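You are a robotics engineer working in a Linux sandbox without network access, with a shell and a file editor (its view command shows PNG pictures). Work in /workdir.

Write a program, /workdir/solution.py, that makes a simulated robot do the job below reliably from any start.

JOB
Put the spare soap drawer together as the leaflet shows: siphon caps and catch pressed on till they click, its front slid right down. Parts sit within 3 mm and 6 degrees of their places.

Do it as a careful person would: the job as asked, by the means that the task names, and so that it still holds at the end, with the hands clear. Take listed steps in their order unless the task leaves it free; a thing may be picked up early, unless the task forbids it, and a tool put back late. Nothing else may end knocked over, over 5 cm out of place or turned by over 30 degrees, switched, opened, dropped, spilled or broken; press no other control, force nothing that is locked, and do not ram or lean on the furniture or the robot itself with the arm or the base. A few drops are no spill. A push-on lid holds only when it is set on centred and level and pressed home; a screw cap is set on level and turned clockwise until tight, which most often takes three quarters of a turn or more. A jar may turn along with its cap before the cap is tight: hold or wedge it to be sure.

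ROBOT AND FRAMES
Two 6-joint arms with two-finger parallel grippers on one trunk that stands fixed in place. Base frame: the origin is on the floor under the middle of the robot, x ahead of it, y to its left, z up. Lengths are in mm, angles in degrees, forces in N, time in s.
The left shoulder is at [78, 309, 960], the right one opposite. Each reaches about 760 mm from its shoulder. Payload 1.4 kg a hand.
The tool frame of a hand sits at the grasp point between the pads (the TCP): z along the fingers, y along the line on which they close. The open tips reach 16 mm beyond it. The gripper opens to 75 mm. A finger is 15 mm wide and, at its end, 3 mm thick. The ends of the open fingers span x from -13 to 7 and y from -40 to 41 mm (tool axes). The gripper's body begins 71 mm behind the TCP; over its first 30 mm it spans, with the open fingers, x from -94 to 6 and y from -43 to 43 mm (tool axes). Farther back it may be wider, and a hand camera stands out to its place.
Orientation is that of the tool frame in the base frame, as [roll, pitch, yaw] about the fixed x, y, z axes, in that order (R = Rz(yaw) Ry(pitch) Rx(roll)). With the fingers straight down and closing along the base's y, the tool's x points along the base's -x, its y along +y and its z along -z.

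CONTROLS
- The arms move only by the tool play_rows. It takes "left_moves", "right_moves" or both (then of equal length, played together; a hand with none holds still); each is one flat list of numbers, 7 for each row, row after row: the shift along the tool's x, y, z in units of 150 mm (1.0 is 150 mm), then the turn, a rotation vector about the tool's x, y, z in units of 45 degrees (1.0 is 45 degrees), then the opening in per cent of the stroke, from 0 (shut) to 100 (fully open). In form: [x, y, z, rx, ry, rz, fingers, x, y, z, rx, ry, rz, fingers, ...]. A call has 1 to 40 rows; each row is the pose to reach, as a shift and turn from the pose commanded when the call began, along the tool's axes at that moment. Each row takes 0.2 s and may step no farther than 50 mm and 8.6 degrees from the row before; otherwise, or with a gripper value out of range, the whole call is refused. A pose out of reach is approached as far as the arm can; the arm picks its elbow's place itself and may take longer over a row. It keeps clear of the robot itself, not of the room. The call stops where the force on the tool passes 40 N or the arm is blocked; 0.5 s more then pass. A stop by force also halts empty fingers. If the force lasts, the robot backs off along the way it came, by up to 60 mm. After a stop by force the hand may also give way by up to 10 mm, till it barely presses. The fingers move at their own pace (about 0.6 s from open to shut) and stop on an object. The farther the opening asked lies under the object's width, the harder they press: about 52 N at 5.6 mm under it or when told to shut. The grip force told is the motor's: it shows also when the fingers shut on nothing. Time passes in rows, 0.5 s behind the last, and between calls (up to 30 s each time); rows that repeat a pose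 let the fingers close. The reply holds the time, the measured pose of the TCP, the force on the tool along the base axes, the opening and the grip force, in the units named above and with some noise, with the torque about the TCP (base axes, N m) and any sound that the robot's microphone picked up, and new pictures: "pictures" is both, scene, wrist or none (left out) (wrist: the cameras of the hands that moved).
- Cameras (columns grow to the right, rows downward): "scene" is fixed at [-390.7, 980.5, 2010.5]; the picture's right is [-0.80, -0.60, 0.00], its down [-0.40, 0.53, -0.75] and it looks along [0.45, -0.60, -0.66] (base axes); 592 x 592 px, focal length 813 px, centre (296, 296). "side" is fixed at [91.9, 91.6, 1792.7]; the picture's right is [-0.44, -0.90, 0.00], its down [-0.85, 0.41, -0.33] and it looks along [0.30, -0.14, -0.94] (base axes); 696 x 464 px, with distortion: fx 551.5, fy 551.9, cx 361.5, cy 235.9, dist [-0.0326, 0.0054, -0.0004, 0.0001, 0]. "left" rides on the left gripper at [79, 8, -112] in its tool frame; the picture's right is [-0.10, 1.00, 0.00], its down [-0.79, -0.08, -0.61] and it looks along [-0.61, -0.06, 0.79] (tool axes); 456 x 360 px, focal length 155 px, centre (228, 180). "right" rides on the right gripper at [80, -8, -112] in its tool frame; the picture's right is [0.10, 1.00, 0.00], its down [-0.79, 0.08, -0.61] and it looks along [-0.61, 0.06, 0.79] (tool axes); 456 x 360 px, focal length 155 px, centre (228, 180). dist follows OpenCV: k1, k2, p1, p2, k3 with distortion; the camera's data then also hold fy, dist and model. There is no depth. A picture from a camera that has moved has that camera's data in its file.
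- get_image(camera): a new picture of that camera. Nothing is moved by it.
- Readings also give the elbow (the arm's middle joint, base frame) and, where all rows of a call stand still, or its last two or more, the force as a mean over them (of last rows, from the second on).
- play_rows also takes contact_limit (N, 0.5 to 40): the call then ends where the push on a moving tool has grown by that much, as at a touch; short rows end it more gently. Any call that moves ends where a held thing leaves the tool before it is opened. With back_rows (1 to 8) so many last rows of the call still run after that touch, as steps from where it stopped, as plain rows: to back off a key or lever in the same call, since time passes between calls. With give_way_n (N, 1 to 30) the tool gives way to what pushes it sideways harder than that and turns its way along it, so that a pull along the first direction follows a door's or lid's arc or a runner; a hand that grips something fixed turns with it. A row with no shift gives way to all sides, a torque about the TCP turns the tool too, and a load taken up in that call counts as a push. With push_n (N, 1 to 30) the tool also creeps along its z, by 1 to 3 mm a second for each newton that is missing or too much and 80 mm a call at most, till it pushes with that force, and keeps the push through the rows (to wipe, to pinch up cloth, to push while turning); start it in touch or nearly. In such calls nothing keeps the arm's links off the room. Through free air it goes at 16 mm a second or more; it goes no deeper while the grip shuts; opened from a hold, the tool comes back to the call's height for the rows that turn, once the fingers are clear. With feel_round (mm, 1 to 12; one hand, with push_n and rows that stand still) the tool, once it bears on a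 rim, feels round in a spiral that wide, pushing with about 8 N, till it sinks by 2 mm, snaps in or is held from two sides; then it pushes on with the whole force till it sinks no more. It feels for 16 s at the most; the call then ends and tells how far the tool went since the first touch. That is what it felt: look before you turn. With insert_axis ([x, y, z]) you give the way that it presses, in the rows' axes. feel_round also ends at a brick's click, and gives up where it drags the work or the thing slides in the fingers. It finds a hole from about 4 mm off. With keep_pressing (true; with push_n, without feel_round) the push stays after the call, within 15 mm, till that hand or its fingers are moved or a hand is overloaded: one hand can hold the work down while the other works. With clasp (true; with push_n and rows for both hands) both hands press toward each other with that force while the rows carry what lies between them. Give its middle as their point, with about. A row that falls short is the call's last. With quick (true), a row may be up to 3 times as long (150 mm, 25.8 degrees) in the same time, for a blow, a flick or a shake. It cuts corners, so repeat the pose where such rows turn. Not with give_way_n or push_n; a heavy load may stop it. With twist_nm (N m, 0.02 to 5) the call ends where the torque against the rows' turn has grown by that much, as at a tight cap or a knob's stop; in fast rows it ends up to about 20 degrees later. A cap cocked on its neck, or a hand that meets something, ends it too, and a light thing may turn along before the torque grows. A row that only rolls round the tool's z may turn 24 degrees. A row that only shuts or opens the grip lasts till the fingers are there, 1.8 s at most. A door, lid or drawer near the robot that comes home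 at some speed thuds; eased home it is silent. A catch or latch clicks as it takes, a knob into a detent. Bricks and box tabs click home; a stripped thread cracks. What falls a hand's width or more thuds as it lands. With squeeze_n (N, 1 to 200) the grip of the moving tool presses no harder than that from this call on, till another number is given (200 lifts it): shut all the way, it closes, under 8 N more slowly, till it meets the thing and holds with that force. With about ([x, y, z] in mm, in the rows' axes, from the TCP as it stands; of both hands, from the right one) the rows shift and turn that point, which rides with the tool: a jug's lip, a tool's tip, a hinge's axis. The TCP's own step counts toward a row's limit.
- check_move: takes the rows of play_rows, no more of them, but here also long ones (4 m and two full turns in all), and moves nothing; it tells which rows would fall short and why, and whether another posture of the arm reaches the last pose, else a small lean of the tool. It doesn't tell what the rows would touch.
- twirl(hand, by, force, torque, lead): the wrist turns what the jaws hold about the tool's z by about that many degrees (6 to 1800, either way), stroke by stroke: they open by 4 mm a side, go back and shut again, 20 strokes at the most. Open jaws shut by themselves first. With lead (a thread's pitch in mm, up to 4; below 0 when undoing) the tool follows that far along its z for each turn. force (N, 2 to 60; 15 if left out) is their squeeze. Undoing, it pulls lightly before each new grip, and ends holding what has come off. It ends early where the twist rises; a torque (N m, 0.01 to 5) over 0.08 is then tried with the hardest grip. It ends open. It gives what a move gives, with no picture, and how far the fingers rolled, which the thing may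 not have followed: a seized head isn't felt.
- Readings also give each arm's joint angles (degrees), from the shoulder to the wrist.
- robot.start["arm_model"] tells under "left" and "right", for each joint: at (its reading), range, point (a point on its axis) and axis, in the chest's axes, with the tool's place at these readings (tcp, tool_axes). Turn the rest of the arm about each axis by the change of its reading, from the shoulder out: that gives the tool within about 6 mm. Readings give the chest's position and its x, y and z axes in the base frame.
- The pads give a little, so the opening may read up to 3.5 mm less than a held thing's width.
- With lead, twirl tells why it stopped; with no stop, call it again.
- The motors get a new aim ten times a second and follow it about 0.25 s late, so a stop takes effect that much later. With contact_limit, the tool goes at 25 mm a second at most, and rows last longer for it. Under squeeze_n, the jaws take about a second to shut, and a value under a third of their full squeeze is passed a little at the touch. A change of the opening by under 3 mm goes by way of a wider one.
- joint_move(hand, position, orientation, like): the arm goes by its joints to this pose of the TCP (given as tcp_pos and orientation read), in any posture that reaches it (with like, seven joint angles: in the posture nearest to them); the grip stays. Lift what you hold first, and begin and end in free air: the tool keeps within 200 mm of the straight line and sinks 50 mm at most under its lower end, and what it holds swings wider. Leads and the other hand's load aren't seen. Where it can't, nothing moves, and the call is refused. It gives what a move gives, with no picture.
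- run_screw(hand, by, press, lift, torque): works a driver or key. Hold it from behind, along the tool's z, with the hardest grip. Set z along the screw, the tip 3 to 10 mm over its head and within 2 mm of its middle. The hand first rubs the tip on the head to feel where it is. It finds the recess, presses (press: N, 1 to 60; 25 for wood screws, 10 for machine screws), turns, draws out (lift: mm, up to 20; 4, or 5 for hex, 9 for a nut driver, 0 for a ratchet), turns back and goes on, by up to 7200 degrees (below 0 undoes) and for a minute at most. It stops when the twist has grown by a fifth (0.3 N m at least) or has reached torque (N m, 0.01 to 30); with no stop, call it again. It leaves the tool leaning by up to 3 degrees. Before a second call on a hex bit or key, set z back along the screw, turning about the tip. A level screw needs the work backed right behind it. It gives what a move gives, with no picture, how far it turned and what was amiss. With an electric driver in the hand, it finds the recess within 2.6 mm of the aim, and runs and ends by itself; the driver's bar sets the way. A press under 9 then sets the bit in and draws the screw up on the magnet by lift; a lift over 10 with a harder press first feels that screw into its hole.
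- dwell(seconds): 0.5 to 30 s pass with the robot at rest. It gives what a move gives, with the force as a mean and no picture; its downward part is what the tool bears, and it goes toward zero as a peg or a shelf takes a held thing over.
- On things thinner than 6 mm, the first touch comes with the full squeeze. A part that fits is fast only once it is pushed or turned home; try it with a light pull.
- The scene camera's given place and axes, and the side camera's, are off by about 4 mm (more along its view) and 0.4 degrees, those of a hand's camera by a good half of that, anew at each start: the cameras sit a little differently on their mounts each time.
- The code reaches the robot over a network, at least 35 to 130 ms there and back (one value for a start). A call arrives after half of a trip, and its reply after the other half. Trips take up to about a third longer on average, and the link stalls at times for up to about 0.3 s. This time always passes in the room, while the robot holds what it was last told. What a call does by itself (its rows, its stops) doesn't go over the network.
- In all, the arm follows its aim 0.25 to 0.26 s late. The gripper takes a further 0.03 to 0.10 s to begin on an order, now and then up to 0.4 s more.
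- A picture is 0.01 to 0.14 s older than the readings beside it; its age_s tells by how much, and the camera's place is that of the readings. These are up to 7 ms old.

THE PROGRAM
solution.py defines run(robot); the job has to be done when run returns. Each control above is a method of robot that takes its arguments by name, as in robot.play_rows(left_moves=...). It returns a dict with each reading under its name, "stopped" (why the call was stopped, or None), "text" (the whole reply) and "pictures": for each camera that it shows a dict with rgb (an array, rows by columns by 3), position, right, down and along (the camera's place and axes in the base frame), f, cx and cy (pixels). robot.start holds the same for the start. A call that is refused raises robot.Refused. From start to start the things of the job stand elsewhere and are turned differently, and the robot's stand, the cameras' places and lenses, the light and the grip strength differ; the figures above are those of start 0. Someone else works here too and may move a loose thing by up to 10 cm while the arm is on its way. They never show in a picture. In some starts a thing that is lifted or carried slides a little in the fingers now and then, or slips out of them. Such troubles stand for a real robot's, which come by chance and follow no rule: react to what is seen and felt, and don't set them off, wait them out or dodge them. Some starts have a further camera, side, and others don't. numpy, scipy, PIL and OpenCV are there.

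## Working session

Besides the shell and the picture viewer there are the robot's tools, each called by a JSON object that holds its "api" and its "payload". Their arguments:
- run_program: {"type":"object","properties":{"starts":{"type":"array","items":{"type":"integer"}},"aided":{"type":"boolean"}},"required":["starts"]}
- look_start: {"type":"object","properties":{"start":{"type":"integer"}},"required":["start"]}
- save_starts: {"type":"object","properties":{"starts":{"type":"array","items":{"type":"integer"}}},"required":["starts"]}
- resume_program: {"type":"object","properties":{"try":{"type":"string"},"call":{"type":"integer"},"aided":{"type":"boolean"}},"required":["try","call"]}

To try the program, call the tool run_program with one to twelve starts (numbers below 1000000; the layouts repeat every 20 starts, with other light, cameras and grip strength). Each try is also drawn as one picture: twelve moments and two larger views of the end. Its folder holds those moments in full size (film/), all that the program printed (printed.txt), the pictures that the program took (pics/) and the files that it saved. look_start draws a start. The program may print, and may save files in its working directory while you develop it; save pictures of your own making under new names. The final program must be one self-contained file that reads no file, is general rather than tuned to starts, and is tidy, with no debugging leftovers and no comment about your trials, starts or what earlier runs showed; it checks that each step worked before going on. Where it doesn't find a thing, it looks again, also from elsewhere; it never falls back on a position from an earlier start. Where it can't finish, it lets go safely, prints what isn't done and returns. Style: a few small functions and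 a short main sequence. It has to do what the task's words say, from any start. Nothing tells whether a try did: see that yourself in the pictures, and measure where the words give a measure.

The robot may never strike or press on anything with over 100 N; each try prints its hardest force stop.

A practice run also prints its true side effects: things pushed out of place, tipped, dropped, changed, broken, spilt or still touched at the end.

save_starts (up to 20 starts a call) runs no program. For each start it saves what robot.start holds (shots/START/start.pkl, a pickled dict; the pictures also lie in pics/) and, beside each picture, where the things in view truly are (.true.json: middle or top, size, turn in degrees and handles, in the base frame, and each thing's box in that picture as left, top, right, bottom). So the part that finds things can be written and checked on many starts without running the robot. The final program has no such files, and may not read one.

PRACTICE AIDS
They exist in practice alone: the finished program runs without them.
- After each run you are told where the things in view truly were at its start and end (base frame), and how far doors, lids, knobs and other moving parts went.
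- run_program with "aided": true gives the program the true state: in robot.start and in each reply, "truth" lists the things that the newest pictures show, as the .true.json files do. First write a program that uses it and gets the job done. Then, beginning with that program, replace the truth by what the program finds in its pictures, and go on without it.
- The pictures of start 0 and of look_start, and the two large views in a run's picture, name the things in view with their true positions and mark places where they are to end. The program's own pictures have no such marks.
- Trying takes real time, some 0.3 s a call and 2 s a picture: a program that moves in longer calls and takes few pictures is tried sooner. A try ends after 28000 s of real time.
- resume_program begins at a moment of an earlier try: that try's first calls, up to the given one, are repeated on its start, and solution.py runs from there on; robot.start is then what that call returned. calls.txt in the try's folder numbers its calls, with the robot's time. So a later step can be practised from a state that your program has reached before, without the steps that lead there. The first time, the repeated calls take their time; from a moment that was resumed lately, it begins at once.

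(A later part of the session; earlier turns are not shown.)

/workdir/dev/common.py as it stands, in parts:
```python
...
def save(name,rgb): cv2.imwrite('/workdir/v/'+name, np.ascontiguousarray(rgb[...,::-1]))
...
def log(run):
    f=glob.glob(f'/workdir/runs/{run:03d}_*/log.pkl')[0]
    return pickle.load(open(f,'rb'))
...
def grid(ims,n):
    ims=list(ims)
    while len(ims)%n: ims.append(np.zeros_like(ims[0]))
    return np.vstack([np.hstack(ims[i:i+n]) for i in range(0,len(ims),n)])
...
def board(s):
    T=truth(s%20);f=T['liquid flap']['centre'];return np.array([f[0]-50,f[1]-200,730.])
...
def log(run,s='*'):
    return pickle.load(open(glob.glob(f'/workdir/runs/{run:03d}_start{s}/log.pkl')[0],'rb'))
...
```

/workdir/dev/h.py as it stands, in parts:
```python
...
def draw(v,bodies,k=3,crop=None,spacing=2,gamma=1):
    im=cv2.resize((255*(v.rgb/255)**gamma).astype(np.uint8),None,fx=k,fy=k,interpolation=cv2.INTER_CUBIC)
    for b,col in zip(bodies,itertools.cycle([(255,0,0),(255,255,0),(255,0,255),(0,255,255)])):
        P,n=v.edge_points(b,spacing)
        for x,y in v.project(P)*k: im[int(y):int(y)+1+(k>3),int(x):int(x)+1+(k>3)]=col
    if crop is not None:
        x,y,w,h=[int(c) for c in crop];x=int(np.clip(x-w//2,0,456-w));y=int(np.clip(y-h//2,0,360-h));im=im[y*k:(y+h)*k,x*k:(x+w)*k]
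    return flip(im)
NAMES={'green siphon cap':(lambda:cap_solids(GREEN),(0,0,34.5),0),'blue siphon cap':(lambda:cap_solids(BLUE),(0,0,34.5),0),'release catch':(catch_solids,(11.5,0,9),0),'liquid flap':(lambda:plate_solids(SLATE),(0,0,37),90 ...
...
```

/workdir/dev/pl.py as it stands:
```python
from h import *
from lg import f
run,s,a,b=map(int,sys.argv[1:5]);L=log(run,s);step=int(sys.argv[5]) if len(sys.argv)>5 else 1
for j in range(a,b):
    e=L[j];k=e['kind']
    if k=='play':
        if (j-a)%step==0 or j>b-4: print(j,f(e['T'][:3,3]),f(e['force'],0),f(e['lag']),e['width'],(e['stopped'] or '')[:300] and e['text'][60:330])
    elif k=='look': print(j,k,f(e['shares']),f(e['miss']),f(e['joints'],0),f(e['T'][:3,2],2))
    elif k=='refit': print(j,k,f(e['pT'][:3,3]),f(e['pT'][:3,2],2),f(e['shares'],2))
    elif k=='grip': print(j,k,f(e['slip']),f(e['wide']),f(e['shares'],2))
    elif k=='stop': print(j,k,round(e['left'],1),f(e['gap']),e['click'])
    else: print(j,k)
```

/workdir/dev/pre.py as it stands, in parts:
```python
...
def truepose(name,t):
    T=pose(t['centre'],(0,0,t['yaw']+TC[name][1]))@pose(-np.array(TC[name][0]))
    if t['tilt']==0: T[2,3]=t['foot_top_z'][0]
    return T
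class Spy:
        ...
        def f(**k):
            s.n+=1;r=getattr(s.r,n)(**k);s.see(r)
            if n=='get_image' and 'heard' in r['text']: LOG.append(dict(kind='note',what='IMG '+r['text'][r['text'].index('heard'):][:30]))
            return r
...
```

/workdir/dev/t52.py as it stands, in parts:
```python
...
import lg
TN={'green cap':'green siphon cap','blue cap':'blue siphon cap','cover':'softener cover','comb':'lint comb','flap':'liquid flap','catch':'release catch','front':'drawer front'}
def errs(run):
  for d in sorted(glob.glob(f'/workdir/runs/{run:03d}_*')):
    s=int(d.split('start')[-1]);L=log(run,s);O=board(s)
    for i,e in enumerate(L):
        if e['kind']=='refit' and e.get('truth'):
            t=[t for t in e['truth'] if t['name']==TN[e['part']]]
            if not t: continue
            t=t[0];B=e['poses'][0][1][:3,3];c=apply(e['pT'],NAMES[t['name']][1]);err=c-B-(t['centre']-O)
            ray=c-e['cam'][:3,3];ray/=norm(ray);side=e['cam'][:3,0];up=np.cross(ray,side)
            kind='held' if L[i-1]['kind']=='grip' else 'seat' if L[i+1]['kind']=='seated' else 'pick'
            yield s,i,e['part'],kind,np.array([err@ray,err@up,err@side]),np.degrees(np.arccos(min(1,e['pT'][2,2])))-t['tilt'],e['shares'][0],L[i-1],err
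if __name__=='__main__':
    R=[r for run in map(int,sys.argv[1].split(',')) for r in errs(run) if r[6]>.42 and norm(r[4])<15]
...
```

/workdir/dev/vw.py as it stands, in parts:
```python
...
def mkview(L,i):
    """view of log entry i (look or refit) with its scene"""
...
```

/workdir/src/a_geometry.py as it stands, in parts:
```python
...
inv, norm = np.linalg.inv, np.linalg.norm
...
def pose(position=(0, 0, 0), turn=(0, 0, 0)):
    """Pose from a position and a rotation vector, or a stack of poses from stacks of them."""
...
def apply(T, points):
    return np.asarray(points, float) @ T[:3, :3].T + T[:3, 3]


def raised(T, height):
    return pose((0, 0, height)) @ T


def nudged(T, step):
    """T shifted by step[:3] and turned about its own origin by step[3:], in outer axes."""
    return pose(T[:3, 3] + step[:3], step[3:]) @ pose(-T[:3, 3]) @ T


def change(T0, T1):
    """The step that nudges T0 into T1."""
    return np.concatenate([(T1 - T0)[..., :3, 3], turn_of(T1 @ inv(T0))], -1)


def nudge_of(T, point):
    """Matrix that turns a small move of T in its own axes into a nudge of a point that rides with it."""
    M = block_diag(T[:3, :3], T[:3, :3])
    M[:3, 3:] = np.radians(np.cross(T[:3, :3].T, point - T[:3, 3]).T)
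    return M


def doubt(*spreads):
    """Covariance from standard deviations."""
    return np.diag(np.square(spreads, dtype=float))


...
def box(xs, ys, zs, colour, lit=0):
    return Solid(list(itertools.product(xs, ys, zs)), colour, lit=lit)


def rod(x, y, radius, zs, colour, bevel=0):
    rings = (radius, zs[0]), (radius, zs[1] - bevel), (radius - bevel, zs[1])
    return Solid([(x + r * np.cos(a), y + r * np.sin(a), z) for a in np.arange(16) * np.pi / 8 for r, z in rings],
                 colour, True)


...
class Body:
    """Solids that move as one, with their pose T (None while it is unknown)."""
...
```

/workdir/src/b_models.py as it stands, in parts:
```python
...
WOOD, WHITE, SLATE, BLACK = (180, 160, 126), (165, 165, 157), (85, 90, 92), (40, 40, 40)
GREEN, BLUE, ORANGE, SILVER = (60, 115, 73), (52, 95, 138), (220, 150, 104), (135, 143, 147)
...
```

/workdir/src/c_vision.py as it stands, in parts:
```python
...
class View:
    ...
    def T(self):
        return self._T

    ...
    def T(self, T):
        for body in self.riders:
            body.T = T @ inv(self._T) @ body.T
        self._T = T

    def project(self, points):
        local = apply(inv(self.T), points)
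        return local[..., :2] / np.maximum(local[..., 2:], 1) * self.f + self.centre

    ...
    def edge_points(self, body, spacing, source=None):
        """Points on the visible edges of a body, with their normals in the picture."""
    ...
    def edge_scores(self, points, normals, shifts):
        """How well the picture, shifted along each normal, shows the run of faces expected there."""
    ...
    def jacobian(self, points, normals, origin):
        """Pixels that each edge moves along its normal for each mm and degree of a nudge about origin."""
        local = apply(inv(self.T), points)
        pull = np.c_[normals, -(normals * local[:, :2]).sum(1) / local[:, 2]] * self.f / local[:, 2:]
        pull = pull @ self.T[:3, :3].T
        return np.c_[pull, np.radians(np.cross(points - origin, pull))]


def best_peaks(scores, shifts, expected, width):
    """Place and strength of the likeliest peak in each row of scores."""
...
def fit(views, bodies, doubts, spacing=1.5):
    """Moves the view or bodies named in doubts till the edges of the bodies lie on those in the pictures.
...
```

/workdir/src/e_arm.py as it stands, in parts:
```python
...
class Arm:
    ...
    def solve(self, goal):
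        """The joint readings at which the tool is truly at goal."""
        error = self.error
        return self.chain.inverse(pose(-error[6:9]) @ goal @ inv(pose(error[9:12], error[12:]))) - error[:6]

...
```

```bash
cd /workdir/dev; python pl.py 15 1007 418 464 1 | cut -c1-150; python pl.py 15 1012 525 550 1 | cut -c1-150
```

```text
418 look [0.9 0.9] [0.4 1.0 -0.0 0.2 -0.2 0.2] [44 55 55 67 90 -45] [0.03 -0.05 -1.00]
419 refit [424.6 22.2 776.3] [-0.01 -0.00 1.00] [0.79]
420 seated
421 [421.2 291.2 936.1] [4 0 0] [-0.7 -0.3 -0.9 1.3 0.7 0.5] 17.7 
422 [261.8 425.5 953.1] [3 1 1] [-0.5 -0.2 -1.4 1.4 1.2 0.8] 17.7 
423 [261.4 425.8 952.9] [1 1 0] [-0.5 -0.1 -1.5 1.5 1.1 0.8] 17.7 
424 plan
425 [431.3 344.0 843.3] [-4 -0 0] [-0.6 1.0 -2.4 2.2 1.3 -0.1] 15.1 
426 [433.1 343.8 842.0] [-1 -0 0] [-0.7 0.7 -1.8 1.8 1.3 -0.1] 15.1 
427 look [0.8 0.9] [0.1 0.0 1.1 -0.5 -0.8 -0.1] [-5 34 92 48 89 -3] [0.08 -0.02 -1.00]
428 refit [437.5 348.5 730.7] [0.00 -0.00 1.00] [0.69]
429 [437.5 340.6 825.8] [0 0 1] [-0.6 0.6 -0.6 1.1 1.5 0.0] 15.1 
430 [434.9 344.1 823.8] [-2 0 0] [-0.8 0.7 -1.2 1.8 1.8 -0.0] 15.1 
431 [433.3 345.9 823.3] [-3 -1 0] [-1.1 0.5 -1.3 1.7 1.4 -0.3] 15.1 
432 [433.1 346.4 823.7] [-2 -0 -0] [-1.2 0.5 -1.5 1.8 1.4 -0.5] 15.1 
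433 [433.2 347.3 824.1] [0 -1 -0] [-1.3 0.3 -1.3 1.5 1.4 -0.6] 15.0 
434 [433.2 347.7 825.3] [-1 -0 -2] [-1.2 -0.7 -1.1 1.0 1.6 -0.6] 15.0 
435 [434.4 347.8 823.6] [2 -2 2] [-1.1 -0.1 -0.6 -0.1 2.0 -0.6] 15.0 
436 [435.4 347.7 820.4] [-0 -2 3] [-1.1 1.1 -0.5 -0.4 2.4 -0.7] 14.8 
437 [436.0 346.4 813.9] [-0 -2 4] [-1.2 1.1 -0.4 -0.3 2.6 -0.7] 14.8 
438 [436.0 346.2 811.6] [0 -2 4] [-1.4 1.4 -0.5 0.0 2.9 -0.7] 14.8 
439 [436.3 346.2 809.6] [-0 -2 3] [-1.5 1.3 -0.2 -0.1 3.1 -0.8] 14.8 
440 [436.1 346.3 807.7] [-2 -4 4] [-1.6 1.2 -0.1 0.1 3.4 -0.9] 14.7 
441 [436.2 346.4 807.6] [0 -3 5] [-1.7 1.4 -0.0 0.1 3.7 -1.0] 14.7 
442 look [0.7 0.9] [-0.6 -1.9 -0.1 -0.3 -0.3 -0.1] [-5 39 94 43 90 -3] [0.08 -0.01 -1.00]
443 refit [439.4 350.1 731.6] [0.02 -0.03 1.00] [0.48]
444 [436.1 344.1 807.0] [-2 -4 4] [-1.6 1.8 -0.7 0.6 4.1 -1.6] 14.7 
445 [435.8 344.4 806.4] [-3 -4 6] [-1.8 1.7 -0.6 0.1 4.5 -1.8] 14.6 
446 [435.9 345.3 806.5] [2 -5 5] [-1.9 1.6 -0.4 -0.4 4.8 -1.8] 14.6 
447 [435.8 345.5 806.3] [-1 -6 6] [-2.0 1.6 -0.4 -0.6 5.1 -1.8] 14.6 
448 [435.8 345.7 806.2] [-4 -6 6] [-2.2 1.5 -0.4 -0.9 5.3 -1.9] 14.6 
449 [436.0 345.8 806.3] [-2 -7 4] [-2.3 1.3 -0.2 -1.4 5.2 -2.0] 14.6 
450 [436.7 347.1 806.1] [-2 -6 7] [-2.4 1.1 0.0 -1.7 5.1 -2.0] 14.7 
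451 [437.1 347.8 806.0] [-2 -6 6] [-2.5 1.3 0.2 -2.2 5.0 -2.0] 14.7 
452 [438.1 348.9 805.5] [0 -6 6] [-2.5 1.4 0.6 -2.6 4.7 -2.0] 14.7 
453 [438.9 348.8 802.5] [-1 -4 6] [-2.6 1.4 0.4 -2.0 4.3 -2.0] 14.7 
454 [439.4 349.7 801.1] [-0 -6 6] [-2.5 1.4 0.1 -1.1 4.3 -1.9] 14.8 
455 [439.9 353.4 800.5] [-0 -3 4] [-2.2 1.4 -0.3 -0.1 3.6 -1.6] 14.9 
456 [436.1 366.4 793.0] [-1 0 0] [-1.1 0.2 -0.7 1.5 0.4 -0.5] 14.7 
457 [433.7 361.7 797.2] [1 0 -2] [-1.1 -0.9 -1.3 1.7 -0.6 -0.5] 14.7 
458 [436.6 356.0 801.6] [-0 2 -1] [-0.9 -0.8 -1.2 1.6 -0.8 -0.1] 14.7 
459 [437.2 355.1 802.2] [-0 -0 -1] [-0.8 -0.9 -0.9 1.4 -0.4 -0.1] 0.0 
460 shut
461 trouble
462 [441.1 351.2 800.7] [-3 0 1] [-0.7 -0.0 -0.2 1.1 -0.1 -0.1] 0.0 
463 [441.2 350.8 800.8] [-1 -0 1] [-0.7 -0.1 -0.1 1.1 -0.0 -0.1] 13.1 
525 plan
526 [354.5 -67.2 839.4] [-1 -2 -0] [0.1 0.6 -0.8 -0.2 -0.0 0.4] 14.4 
527 [356.8 -66.8 837.8] [-1 -0 1] [0.3 0.2 -0.1 -0.5 -0.0 0.3] 14.4 
528 look [0.9 0.8] [-1.3 1.6 0.5 0.3 -0.1 -0.3] [35 37 87 56 90 35] [0.06 0.00 -1.00]
529 refit [360.8 -63.2 722.5] [0.00 -0.00 1.00] [0.66]
530 [358.6 -65.3 819.8] [-0 -0 2] [0.3 0.5 -0.1 -0.2 -0.0 0.1] 14.4 
531 [358.2 -64.4 819.9] [0 0 2] [0.3 0.9 -0.1 -0.4 -0.1 0.4] 14.4 
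532 [357.9 -64.0 819.6] [-0 -1 2] [0.3 1.2 -0.2 -0.4 -0.1 0.5] 14.4 
533 [358.3 -64.2 819.5] [-2 -2 5] [0.4 1.3 0.1 -0.9 -0.2 0.6] 14.4 
534 [358.2 -64.1 819.4] [0 -1 5] [0.5 1.5 0.2 -1.1 -0.1 0.8] 14.4 
535 [357.6 -63.4 819.1] [-0 -0 7] [0.4 1.7 0.3 -1.3 -0.1 0.9] 14.4 
536 [357.7 -63.6 818.7] [-0 -1 10] [0.5 2.5 0.8 -2.6 -0.1 0.9] 14.4 
537 look [0.8 0.8] [1.1 -0.5 0.2 -0.0 -0.2 -0.0] [35 39 89 52 90 34] [0.07 0.01 -1.00]
538 refit [359.9 -61.9 722.2] [-0.00 -0.02 1.00] [0.70]
539 [358.5 -63.5 818.4] [0 -1 15] [0.6 3.3 1.4 -3.5 0.0 0.7] 14.3 
540 [358.4 -63.4 818.1] [1 -1 18] [0.7 4.3 1.6 -4.2 -0.0 0.6] 14.3 
541 [358.2 -63.3 817.9] [-1 -3 20] [0.8 5.4 1.8 -4.8 0.1 0.8] 14.4 
542 [358.2 -63.2 817.6] [-1 -2 23] [0.9 6.3 2.1 -5.5 0.1 0.8] 14.4 
543 [358.4 -62.6 817.0] [0 -4 28] [0.9 7.1 2.7 -6.5 0.2 0.8] 14.4 
544 [357.5 -63.1 814.7] [-0 -4 30] [1.0 7.4 3.6 -7.7 0.4 1.1] 14.3 
545 [355.3 -64.2 812.0] [0 -4 33] [1.0 8.1 3.7 -8.7 0.6 1.4] 14.3 
546 [355.3 -64.2 811.8] [-1 -5 35] [1.1 8.7 3.6 -9.2 0.8 1.6] 14.3 
547 [355.3 -64.0 811.5] [-1 -5 37] [1.1 9.6 4.0 -10.4 1.0 1.7] 14.3 
548 [349.6 -69.1 819.3] [-1 -0 3] [0.0 0.0 0.0 0.0 0.0 0.0] 14.8 .0] stops so far: 1, the hardest at 41 N stopped in row 4 (right hand): the force on 
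549 trouble
```

```bash
cd /workdir/dev; python vw.py 15 4 130 2 1007:428,428r,443,443r; python - <<'E'
from h import *
L=log(15,1007);O=board(1007)
for i in (428,443):
    e=L[i];B=e['poses'][0][1][:3,3]
    print(e['pT'][:3,3]-B,[ (t['centre']-O,t['tilt'],t['yaw']) for t in e['truth'] if 'comb' in t['name']], L[i-1]['T'][:3,3]-B, L[i-1]['mount'][:3,3])
E
```

```text
[ 50.43 271.65   0.05] [(array([ 50., 275.,  37.]), 0, -90.0)] [ 45.99 266.92 111.35] [  81.58   10.28 -108.75]
[ 52.31 273.21   1.01] [(array([ 50., 277.,  37.]), 4, -90.0)] [ 49.05 269.54  76.95] [  81.58   10.28 -108.75]
```

View /workdir/v/a.png

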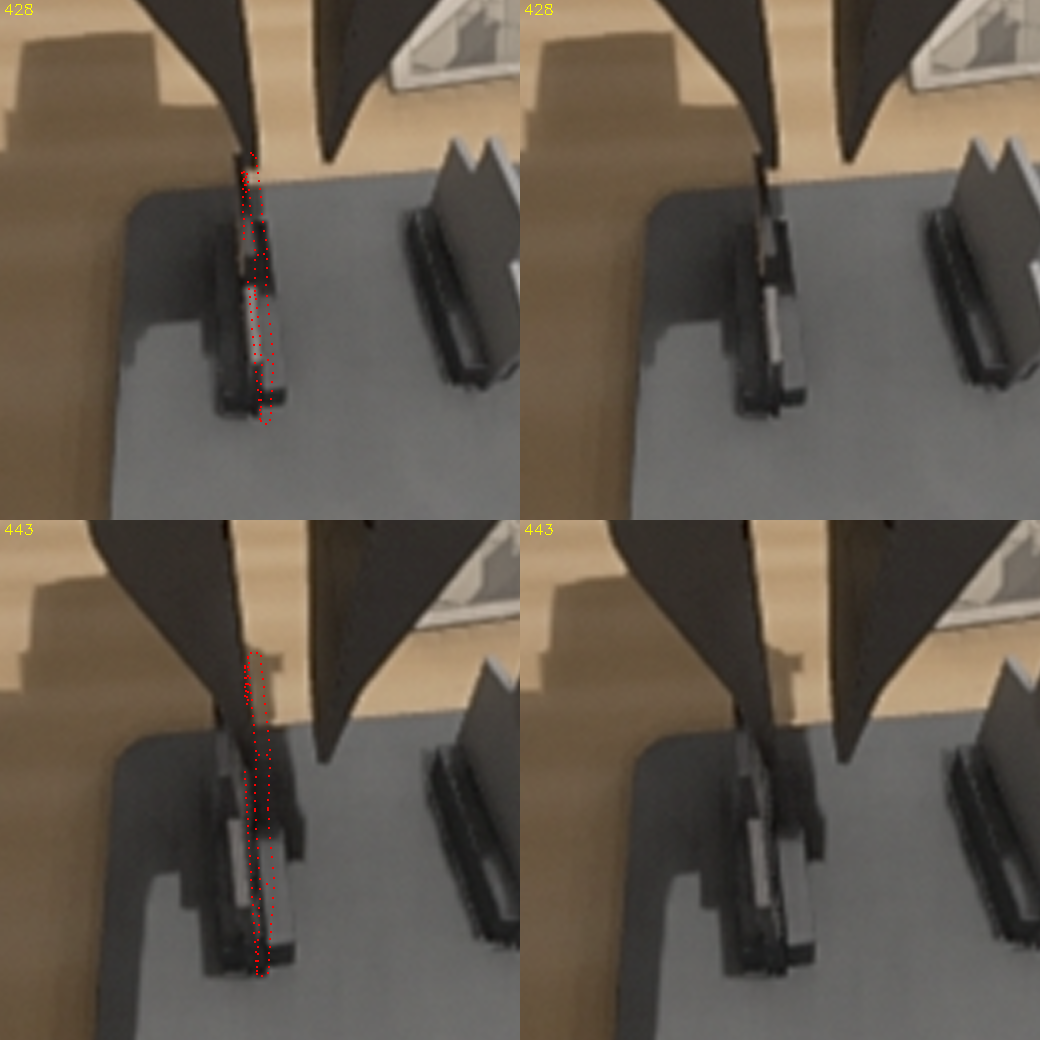

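```bash
cd /workdir/dev; cat > t54.py <<'E'
# offline replay of check_grip
from t52 import *
from vw import mkview
def items(runs):
  for run in runs:
    for d in sorted(glob.glob(f'/workdir/runs/{run:03d}_*')):
        s=int(d.split('start')[-1]);L=log(run,s);O=board(s);first=False
        for i,e in enumerate(L):
            if e['kind']=='shut': first=True
            if e['kind']=='grip':
                r=L[i+1];t=[t for t in r['truth'] if t['name']==TN[r['part']]]
                if t: yield s,i,L,first,t[0],O
                first=False
def run_all(check,runs=(14,15),only=None,show=True):
    R=[]
    for s,i,L,first,t,O in items(runs):
        e=L[i];name=L[i+1]['part']
        if only and not any(o in name for o in only): continue
        v=mkview(L,i+1);part=v.named[name];part.name=name;part.clicks='cap' in name or name=='catch'
        if first: gripped=nudged(e['grip'],-e['slip'])
        grip,gripped,info=check(v,part,e['T'],gripped)
        pT=e['T']@grip;B=v.scene[0].T[:3,3];c=apply(pT,NAMES[t['name']][1]);err=c-B-(t['centre']-O)
        ray=c-v.T[:3,3];ray/=norm(ray);side=v.T[:3,0];up=np.cross(ray,side)
        yaw=(np.degrees(np.arctan2(pT[1,0],pT[0,0]))-t['yaw']-NAMES[t['name']][2]+90)%180-90
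        R.append((s,i,name,np.array([err@ray,err@up,err@side,np.degrees(np.arccos(min(1,pT[2,2])))-t['tilt'],yaw*('cap' not in name)]),info))
    for p in ('cap','cover','comb','flap','catch','front'):
        x=np.array([r[3] for r in R if p in r[2]])
        if len(x): print(p,len(x),'mean',f(x.mean(0)),'sd',f(x.std(0)),'max',f(abs(x).max(0)))
    if show:
        for r in R:
            if norm(r[3][:3])>3 or abs(r[3][3:]).max()>2.5 or r[4].startswith('S'): print(r[0],r[1],r[2],f(r[3]),r[4])
    return R
def check(v,part,T,gripped,a=(1,.3,1,.3,.7,.3),b=(1.2,.3,1.2,.5,6,.5),hc=.12):
    results=[]
    for slide,spreads,handicap in ((0,a,0),(5.5,b,hc)):
        part.T=raised(T@gripped,-slide);lever=nudge_of(T,part.T[:3,3])
        share=fit([v],[part],{part:lever@doubt(*spreads)@lever.T+doubt(0,0,slide/2.5,0,0,4*part.clicks)}).shares[0]
        results.append((share-handicap,inv(T)@part.T))
    grip=max(results,key=lambda r:r[0])[1];slid=grip is results[1][1]
    return grip,grip if slid else gripped,('S' if slid else '-')+f(change(gripped,grip))+f([results[0][0],share],2)
if __name__=='__main__': run_all(check)
E
time python t54.py
```

```text
cap 63 mean [1.2 0.2 -0.3 -0.0 0.0] sd [1.0 0.5 0.7 0.5 0.0] max [3.4 1.0 2.1 1.3 0.0]
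cover 41 mean [0.6 -0.4 0.3 -0.1 0.1] sd [1.0 0.7 0.8 0.6 0.3] max [2.5 1.8 2.7 2.1 1.0]
comb 30 mean [0.3 0.9 -0.0 -0.1 -0.1] sd [0.8 1.0 0.4 0.6 0.2] max [2.2 3.6 0.8 1.7 0.6]
flap 28 mean [0.6 0.0 -0.3 0.0 -0.0] sd [0.9 0.7 0.4 0.3 0.2] max [3.8 1.6 1.0 0.6 0.5]
catch 46 mean [1.3 -0.3 -0.2 0.6 0.5] sd [1.1 1.3 0.9 1.9 1.4] max [3.5 5.3 2.4 7.7 3.6]
front 28 mean [-0.6 0.4 0.3 -0.2 0.0] sd [1.4 1.0 0.4 0.6 0.3] max [4.7 2.5 1.1 1.4 0.8]
170 136 blue cap [3.4 0.0 -0.1 0.3 0.0] -[-0.1 0.1 -0.6 -0.1 0.1 -0.4][0.70 0.71]
170 148 blue cap [3.1 0.1 -0.8 -0.3 0.0] -[-0.0 -0.0 -0.6 -0.1 0.2 -0.6][0.63 0.66]
40 274 cover [-0.1 -0.1 0.3 -0.7 -0.4] S[6.7 0.1 6.6 0.1 -1.3 0.3][0.32 0.75]
40 571 catch [0.1 -0.4 0.9 0.0 2.6] -[-0.9 -0.0 -0.6 -0.4 -0.1 -1.7][0.55 0.50]
40 580 catch [0.5 0.9 0.7 5.5 3.3] S[-4.0 -0.0 0.9 -0.4 -6.1 -2.0][0.41 0.57]
40 605 catch [0.2 1.6 0.3 6.0 2.7] -[-0.1 -0.0 -0.3 -0.1 0.0 -0.3][0.56 0.64]
40 629 catch [0.3 0.8 0.1 5.8 2.9] -[0.0 -0.1 -0.2 -0.1 0.1 -0.5][0.58 0.54]
43 380 comb [2.1 3.2 0.6 -1.7 -0.1] -[0.1 -0.1 0.0 -0.0 -0.1 0.0][0.78 0.84]
43 391 comb [2.2 3.6 0.6 -1.7 -0.1] -[-0.1 -0.1 0.0 -0.0 -0.1 -0.0][0.78 0.79]
43 403 comb [1.7 3.2 0.4 -1.6 -0.2] -[0.0 -0.1 0.0 -0.0 -0.1 -0.0][0.76 0.79]
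56 218 cover [-1.2 -0.4 1.0 1.2 0.3] S[-0.5 -1.8 0.0 1.8 -0.7 0.0][0.76 0.92]
56 529 catch [1.2 1.1 0.8 1.2 3.5] S[-1.1 -0.0 -0.8 -0.2 1.2 -1.3][0.52 0.65]
1001 263 cover [1.5 0.5 0.8 -0.2 0.1] S[-1.9 0.1 5.5 -0.1 -5.4 -0.0][0.55 0.78]
1005 226 cover [0.9 -1.8 -2.7 -0.3 0.5] -[0.5 0.1 0.1 -0.1 0.0 0.0][0.87 0.85]
1006 59 green cap [3.2 0.7 -0.2 1.0 -0.0] S[-4.7 0.0 8.0 0.7 -6.8 1.1][0.47 0.77]
1006 540 catch [2.0 -5.3 0.3 2.4 -0.4] S[-0.1 0.0 3.5 0.8 -3.1 1.5][0.34 0.46]
1006 554 catch [1.5 -5.3 -0.3 2.1 -0.9] -[-0.1 -0.0 -0.0 -0.0 0.0 -0.0][0.42 0.51]
1006 618 front [-2.7 2.5 0.3 -0.8 -0.1] -[0.4 -0.5 0.3 0.2 0.2 0.0][0.61 0.61]
1007 58 green cap [2.0 0.9 2.1 -0.1 0.0] -[-0.5 -0.3 -0.5 0.2 -0.0 0.1][0.37 0.33]
1007 289 cover [0.1 -0.6 -1.0 -0.8 1.0] S[0.5 -1.8 2.3 1.3 0.3 -0.3][0.57 0.83]
1011 455 catch [3.5 -0.3 -1.1 2.3 -1.2] S[-2.7 0.1 2.6 -0.2 -5.1 -0.1][0.52 0.67]
1011 473 catch [2.1 -0.0 -1.4 7.7 -3.6] -[-0.2 -0.1 -0.2 0.7 -0.0 2.0][0.62 0.55]
1012 598 flap [3.8 -1.1 -0.7 0.2 -0.3] -[-0.4 0.2 -0.2 -0.0 0.0 0.1][0.83 0.70]
1012 611 flap [3.4 -1.1 -1.0 0.3 0.1] -[-0.2 0.2 -0.3 -0.0 0.1 0.1][0.82 0.78]
1013 303 cover [0.3 0.2 0.2 0.4 -0.1] S[-1.7 -0.1 6.5 -0.1 -6.0 -0.1][0.62 0.88]
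1013 352 cover [1.3 -0.4 0.1 1.0 -0.3] S[3.5 -0.3 6.2 -0.1 -6.1 -0.2][0.31 0.85]
1013 637 catch [-2.5 1.9 2.4 0.3 -1.3] -[-0.1 0.1 0.1 -0.0 0.0 -0.2][0.58 0.67]
1013 703 catch [1.5 0.6 1.1 -0.9 2.6] -[-0.4 0.1 -0.4 -0.1 -0.0 -1.2][0.62 0.68]
1014 491 catch [1.3 0.8 0.9 1.1 1.8] S[-0.3 -0.1 -0.6 -0.1 2.3 -0.2][0.45 0.63]
1014 504 catch [2.1 1.1 -0.1 -2.5 -2.0] S[-0.5 -0.1 0.6 1.4 -0.0 3.3][0.57 0.69]
1015 504 front [4.7 -2.5 0.2 1.4 -0.5] S[-2.9 -0.4 5.9 0.1 -2.4 0.3][0.57 0.70]
real	0m46.183s
user	0m45.266s
sys	0m0.768s
```

```bash
cd /workdir/dev; cat > t55.py <<'E'
from t54 import *
ims=[];want=[(40,571),(56,529),(1006,540),(1009,443),(1011,455),(1014,491),(1001,532),(1013,637)]
for s,i,L,first,t,O in items((14,15)):
    if (s,i) not in want: continue
    v=mkview(L,i+1);b=v.named['catch'];T=nudged(L[i]['grip'],-L[i]['slip']);b.T=L[i]['T']@T
    c=v.project(apply(b.T,b.corners).mean(0))
    for bodies in ([b,v.scene[-2]],[]):
        im=draw(v,bodies,6,(c[0],c[1],60,60),1,gamma=.8).copy();cv2.putText(im,f'{s}',(3,14),0,.5,(255,255,0));ims.append(im)
save('a.png',grid(ims,4))
E
python t55.py
```

```text
(no output)
```

View /workdir/v/a.png

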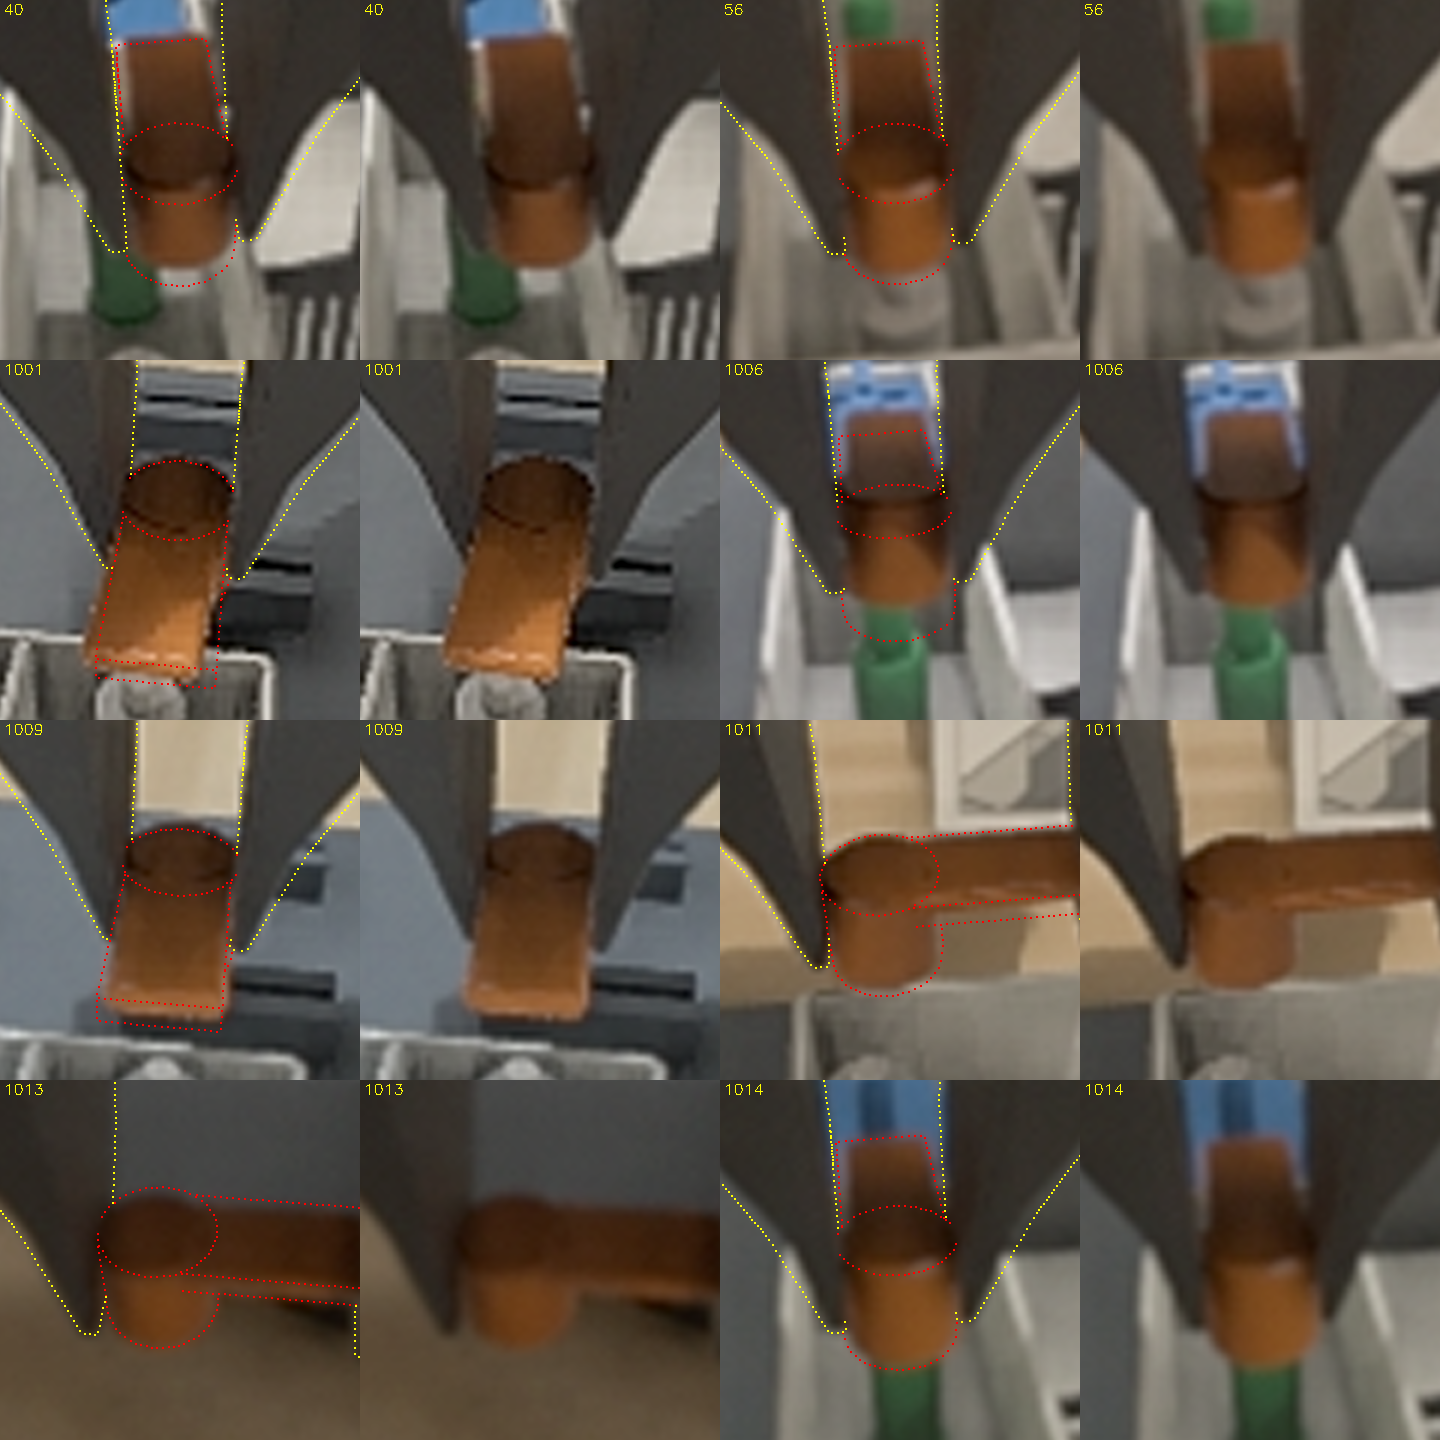

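```bash
cd /workdir/dev; grep -l source t*.py; cat $(grep -l source t*.py | tail -1); cat common.py | head -60
```

```text
import os; os.environ["OPENBLAS_NUM_THREADS"]="1"; os.environ["OMP_NUM_THREADS"]="1"
import pickle, json, glob, numpy as np, cv2
import sys
def load(s): return pickle.load(open(f'/workdir/shots/{s}/start.pkl','rb'))
def truth(s):
    T={}
    for f in glob.glob(f'/workdir/shots/{s}/pics/*.true.json'):
        for t in json.load(open(f))['things']: T[t['name']]=t
    return T
def save(name,rgb): cv2.imwrite('/workdir/v/'+name, np.ascontiguousarray(rgb[...,::-1]))
def proj(p,X):
    X=np.atleast_2d(np.array(X,float))-p['position']
    x=X@p['right'];y=X@p['down'];z=X@p['along']
    x=x/z;y=y/z
    if 'dist' in p:
        k1,k2,p1,p2,k3=p['dist'];r=x*x+y*y;k=1+k1*r+k2*r*r+k3*r**3
        x,y=x*k+2*p1*x*y+p2*(r+2*x*x),y*k+p1*(r+2*y*y)+2*p2*x*y
    return np.c_[p['f']*x+p['cx'],p.get('fy',p['f'])*y+p['cy']]
def log(run):
    f=glob.glob(f'/workdir/runs/{run:03d}_*/log.pkl')[0]
    return pickle.load(open(f,'rb'))
def pics(run,cam=None):
    out=[]
    for e in log(run):
        for c,p in (e[1].get('pictures') or {}).items():
            if cam is None or c in cam: out.append((e[0],c,p,e[1]))
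    return out
def grid(ims,n):
    ims=list(ims)
    while len(ims)%n: ims.append(np.zeros_like(ims[0]))
    return np.vstack([np.hstack(ims[i:i+n]) for i in range(0,len(ims),n)])
def up(im,k): return cv2.resize(im,None,fx=k,fy=k,interpolation=cv2.INTER_CUBIC)
BOARD={0:(485,-80),6:(435,20),7:(385,70)}
def board(s):
    T=truth(s%20);f=T['liquid flap']['centre'];return np.array([f[0]-50,f[1]-200,730.])
def rectify(p,O,U,V,ur,vr,k):
    u=np.arange(ur[0],ur[1],1/k);v=np.arange(vr[0],vr[1],1/k)
    uu,vv=np.meshgrid(u,v)
    X=np.array(O)+uu.reshape(-1,1)*np.array(U)+vv.reshape(-1,1)*np.array(V)
    q=proj(p,X).reshape(len(v),len(u),2).astype(np.float32)
    return cv2.remap(p['rgb'],q[...,0]-.5,q[...,1]-.5,cv2.INTER_CUBIC)
def ticks(im,ur,vr,k,step=10):
    im=im.copy()
    for u in range(int(np.ceil(ur[0]/step))*step,int(ur[1]),step):
        x=int((u-ur[0])*k);cv2.line(im,(x,0),(x,8),(255,0,0),1)
        if u%(2*step)==0: cv2.putText(im,str(u),(x-10,20),0,.35,(255,255,0),1)
        for v in range(int(np.ceil(vr[0]/step))*step,int(vr[1]),step): cv2.circle(im,(x,int((v-vr[0])*k)),1,(255,0,0),-1)
    for v in range(int(np.ceil(vr[0]/step))*step,int(vr[1]),step):
        y=int((v-vr[0])*k);cv2.putText(im,str(v),(2,y+4),0,.35,(255,255,0),1)
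    return im
def log(run,s='*'):
    return pickle.load(open(glob.glob(f'/workdir/runs/{run:03d}_start{s}/log.pkl')[0],'rb'))
def pics(run,cam=None,s='*'):
    return [(e[0],c,p,e[1]) for e in log(run,s) for c,p in (e[1].get('pictures') or {}).items() if cam is None or c in cam]
def flip(im): return np.ascontiguousarray(im[::-1,::-1])
S9=[0,2,3,5,7,10,11,13,15,16,17,19]
def plot(series,name='a.png',w=1300,h=150):
    """series: list of (title, y, colours or None)"""
    ims=[]
    for title,y,c in series:
```

```bash
cd /workdir/dev; cat > t56.py <<'E'
from t54 import *
ims=[]
for run,s in ((14,40),(14,56),(15,1006),(15,1009),(15,1011),(15,1001)):
    L=log(run,s);O=board(s)
    ii=[i for i,e in enumerate(L) if e['kind']=='refit' and e['part']=='catch' and L[i-1]['kind']=='look' and L[i+1]['kind']!='seated' and e['shares'][0]>0][:2]
    for i in ii:
        v=mkview(L,i);b=v.named['catch'];t=[t for t in L[i]['truth'] if t['name']=='release catch'][0]
        c=v.project(apply(b.T,b.corners).mean(0));err=apply(b.T,(11.5,0,9))-v.scene[0].T[:3,3]-(t['centre']-O)
        for bodies in ([b],[]):
            im=draw(v,bodies,6,(c[0],c[1],60,44),1,gamma=.8).copy();cv2.putText(im,f'{s} {f(err)} {L[i]["shares"][0]:.2f}',(3,14),0,.5,(255,255,0));ims.append(im)
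save('a.png',grid(ims,4))
E
python t56.py
```

```text
(no output)
```

View /workdir/v/a.png

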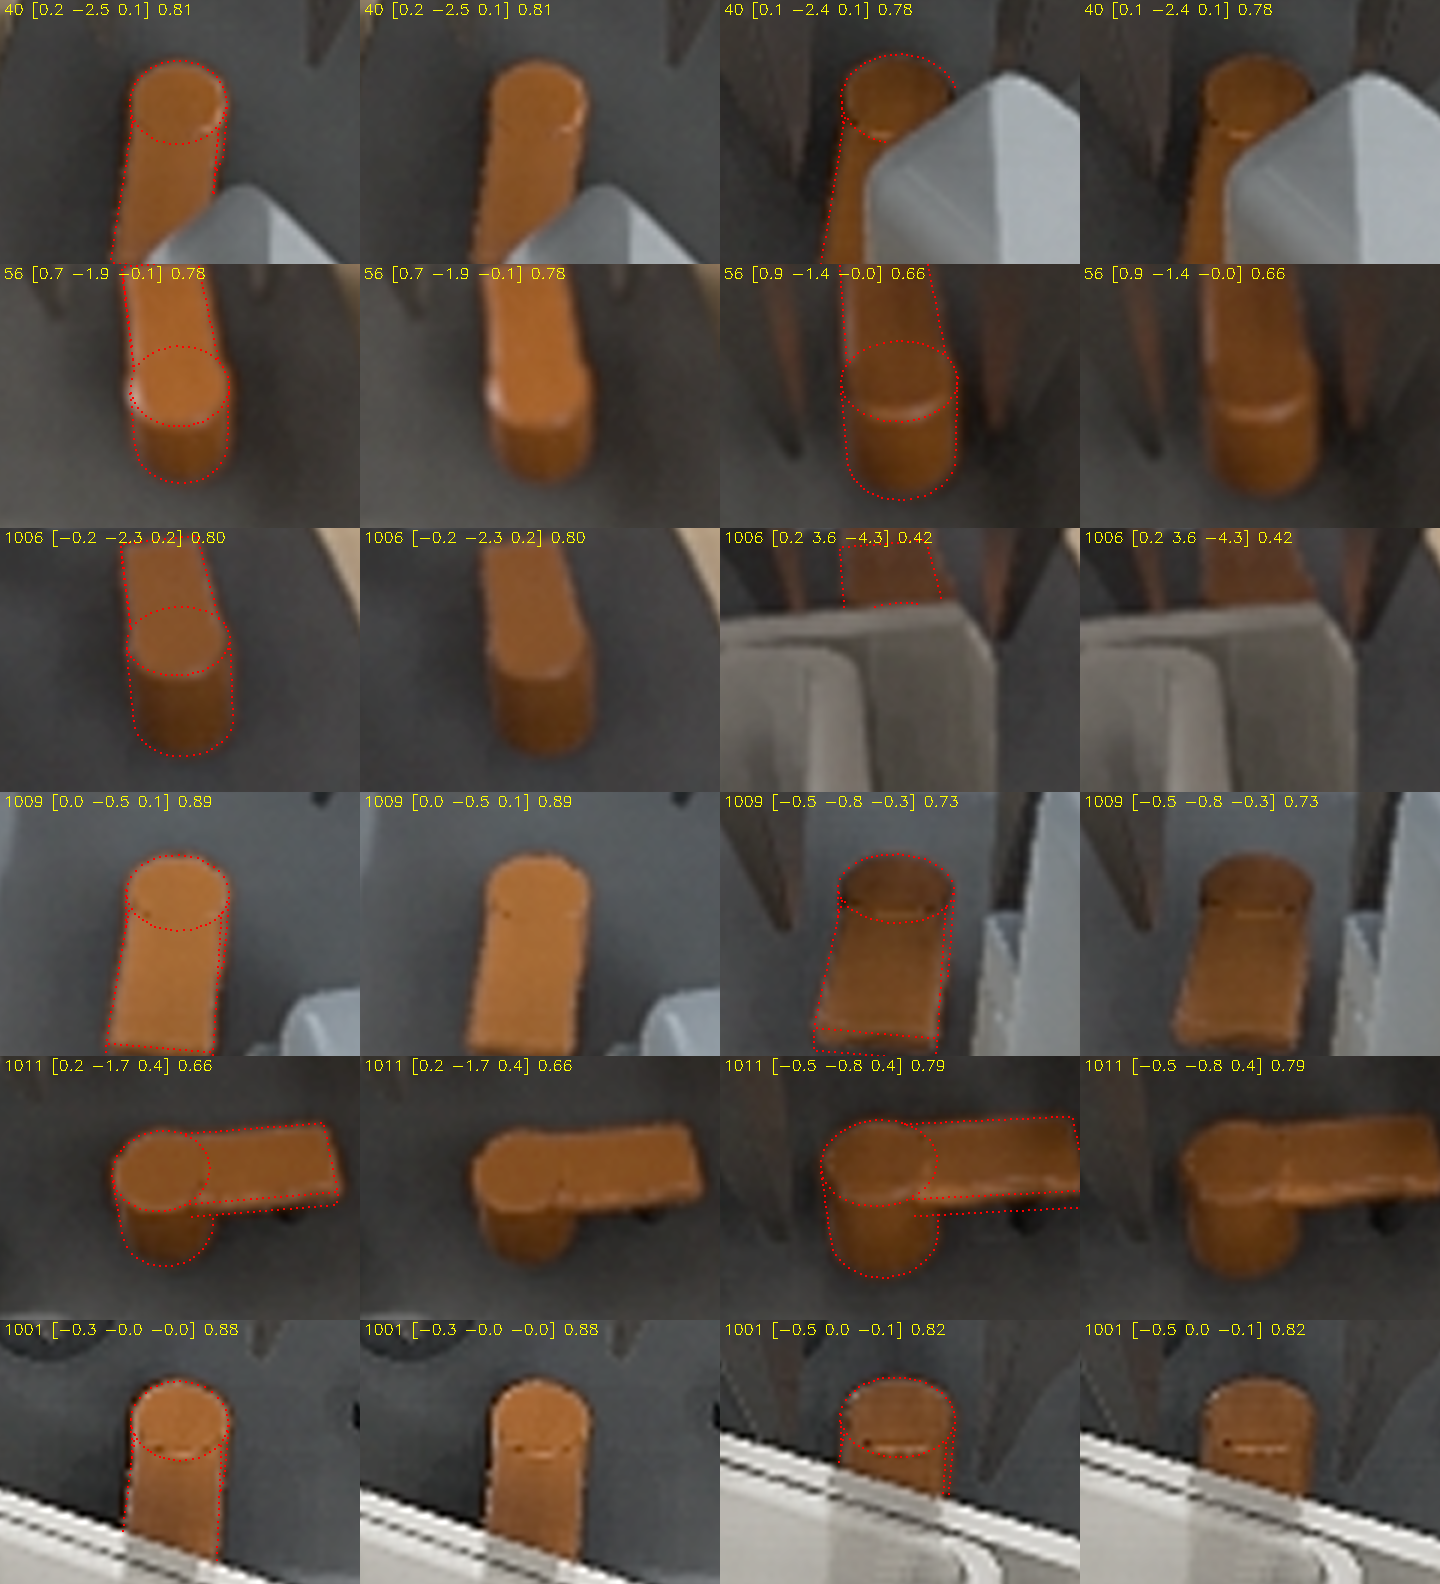

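```bash
cd /workdir/dev; cat > t57.py <<'E'
# model calibration from close views
from t54 import *
def collect(key,runs=(13,14,15)):
    V=[]
    for run in runs:
      for d in sorted(glob.glob(f'/workdir/runs/{run:03d}_*')):
        s=int(d.split('start')[-1]);L=log(run,s);O=board(s);n=0
        for i,e in enumerate(L):
            if e['kind']=='plan': n=0
            if e['kind']=='refit' and key in e['part'] and e.get('truth') and e['shares'][0]>.4 and L[i+1]['kind']!='seated':
                t=[t for t in e['truth'] if t['name']==TN[e['part']]];n+=1
                if not t or t[0]['tilt']>1 or n>4: continue
                t=t[0]
                try: v=mkview(L,i)
                except Exception: continue
                b=v.named[e['part']];T=truepose(dict(t,tilt=1));T[:3,3]+=v.scene[0].T[:3,3]-O
                if norm(T[:3,3]-b.T[:3,3])>9: continue
                if 'cap' in key: T[:3,:3]=np.eye(3)
                elif (T[:3,0]@b.T[:3,0])<0: T=T@pose(turn=(0,0,180))
                V.append((v,v.scene.index(b),T,e['part']))
    return V
def calibrate(V,model,p,names,prior=1.,its=4):
    p=np.array(p,float);p0=p.copy()
    for it in range(its):
        A=np.eye(len(p))/prior**2;g=(p0-p)/prior**2;sh=[]
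        D=[model(p+1e-3*np.eye(len(p))[k],'green cap') for k in range(len(p))]
        for v,k,T,name in V:
            S=model(p,name);b=v.scene[k]=Body(S,T);ray=T[:3,3]-v.T[:3,3];ray/=norm(ray)
            C=doubt(2,2,2,.5,.5,1.5);C[:3,:3]-=3.9*np.outer(ray,ray)
            share=fit([v],[b],{b:C},1).shares[0];sh.append(share)
            if share<.45: continue
            src=[];P,N=v.edge_points(b,1,src);shifts=np.arange(-3,3.1,.5);sc,wt=v.edge_scores(P,N,shifts);found,st=best_peaks(sc,shifts,np.zeros(len(P)),1.)
            w=wt*st**2/(st**2+9)/(1+(found/.7)**2)**2;J=v.jacobian(P,N,b.T[:3,3]);Jp=[]
            for M in D:
                dP=np.array([((M[s].corners[a]-S[s].corners[a])*(1-u)+(M[s].corners[c]-S[s].corners[c])*u)*1e3 for (s,a,c),u in zip(src[0],src[1])])
                Jp.append((J[:,:3]*(dP@b.T[:3,:3].T)).sum(1))
            Jp=np.array(Jp).T;Hi=inv((J.T*w)@J+inv(C));X=(Jp.T*w)@J;back=inv(C)@change(b.T,T)
            A+=(Jp.T*w)@Jp-X@Hi@X.T;g+=Jp.T@(w*found)-X@Hi@(J.T@(w*found)+back)
        print(it,'share',np.mean(sh).round(3),dict(zip(names,p.round(2).tolist())));p+=np.linalg.solve(A,g)*1.3
    return p
if __name__=='__main__':
    if sys.argv[1]=='catch':
        V=collect('catch');print(len(V))
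        def m(p,n): return [rod(0,0,p[0],(p[7],p[1]),ORANGE,p[2]),box((0,p[3]),(-p[4],p[4]),(p[5],p[6]),ORANGE)]
        calibrate(V,m,[9.1,18,.7,31.5,7.9,13.9,17.6,0],'r top bevel len hw z0 z1 foot'.split())
    if sys.argv[1]=='cap':
        V=collect('cap',(14,15));print(len(V))
        def m(p,n):
            c=GREEN if 'green' in n else BLUE
            return [rod(0,0,p[0],(p[6],p[1]),c),rod(0,0,p[2],(36,p[1]+.05),BLACK),rod(0,0,p[3],(36,p[4]),c,p[5])]
        calibrate(V,m,[9.6,37.5,7.5,5.75,69.7,1.7,0],'r sh rb rs top bevel foot'.split())
E
(python t57.py catch > /tmp/c1.txt 2>&1 &) ; time python t57.py cap; cat /tmp/c1.txt
```

```text
119
0 share 0.754 {'r': 9.6, 'sh': 37.5, 'rb': 7.5, 'rs': 5.75, 'top': 69.7, 'bevel': 1.7, 'foot': 0.0}
1 share 0.771 {'r': 9.63, 'sh': 37.8, 'rb': 7.65, 'rs': 5.84, 'top': 70.13, 'bevel': 1.87, 'foot': 1.38}
2 share 0.777 {'r': 9.66, 'sh': 37.7, 'rb': 7.78, 'rs': 5.88, 'top': 70.0, 'bevel': 1.94, 'foot': 1.34}
3 share 0.778 {'r': 9.66, 'sh': 37.84, 'rb': 7.87, 'rs': 5.89, 'top': 70.04, 'bevel': 1.97, 'foot': 1.43}
57
0 share 0.728 {'r': 9.1, 'top': 18.0, 'bevel': 0.7, 'len': 31.5, 'hw': 7.9, 'z0': 13.9, 'z1': 17.6, 'foot': 0.0}
1 share 0.73 {'r': 9.09, 'top': 18.82, 'bevel': 0.73, 'len': 31.44, 'hw': 7.88, 'z0': 14.45, 'z1': 17.98, 'foot': 0.94}
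2 share 0.739 {'r': 9.13, 'top': 18.81, 'bevel': 0.82, 'len': 31.49, 'hw': 7.89, 'z0': 14.23, 'z1': 17.69, 'foot': 0.89}
3 share 0.747 {'r': 9.15, 'top': 18.92, 'bevel': 0.9, 'len': 31.51, 'hw': 7.89, 'z0': 14.21, 'z1': 17.62, 'foot': 0.98}
real	1m7.518s
user	1m5.565s
sys	0m1.751s
```

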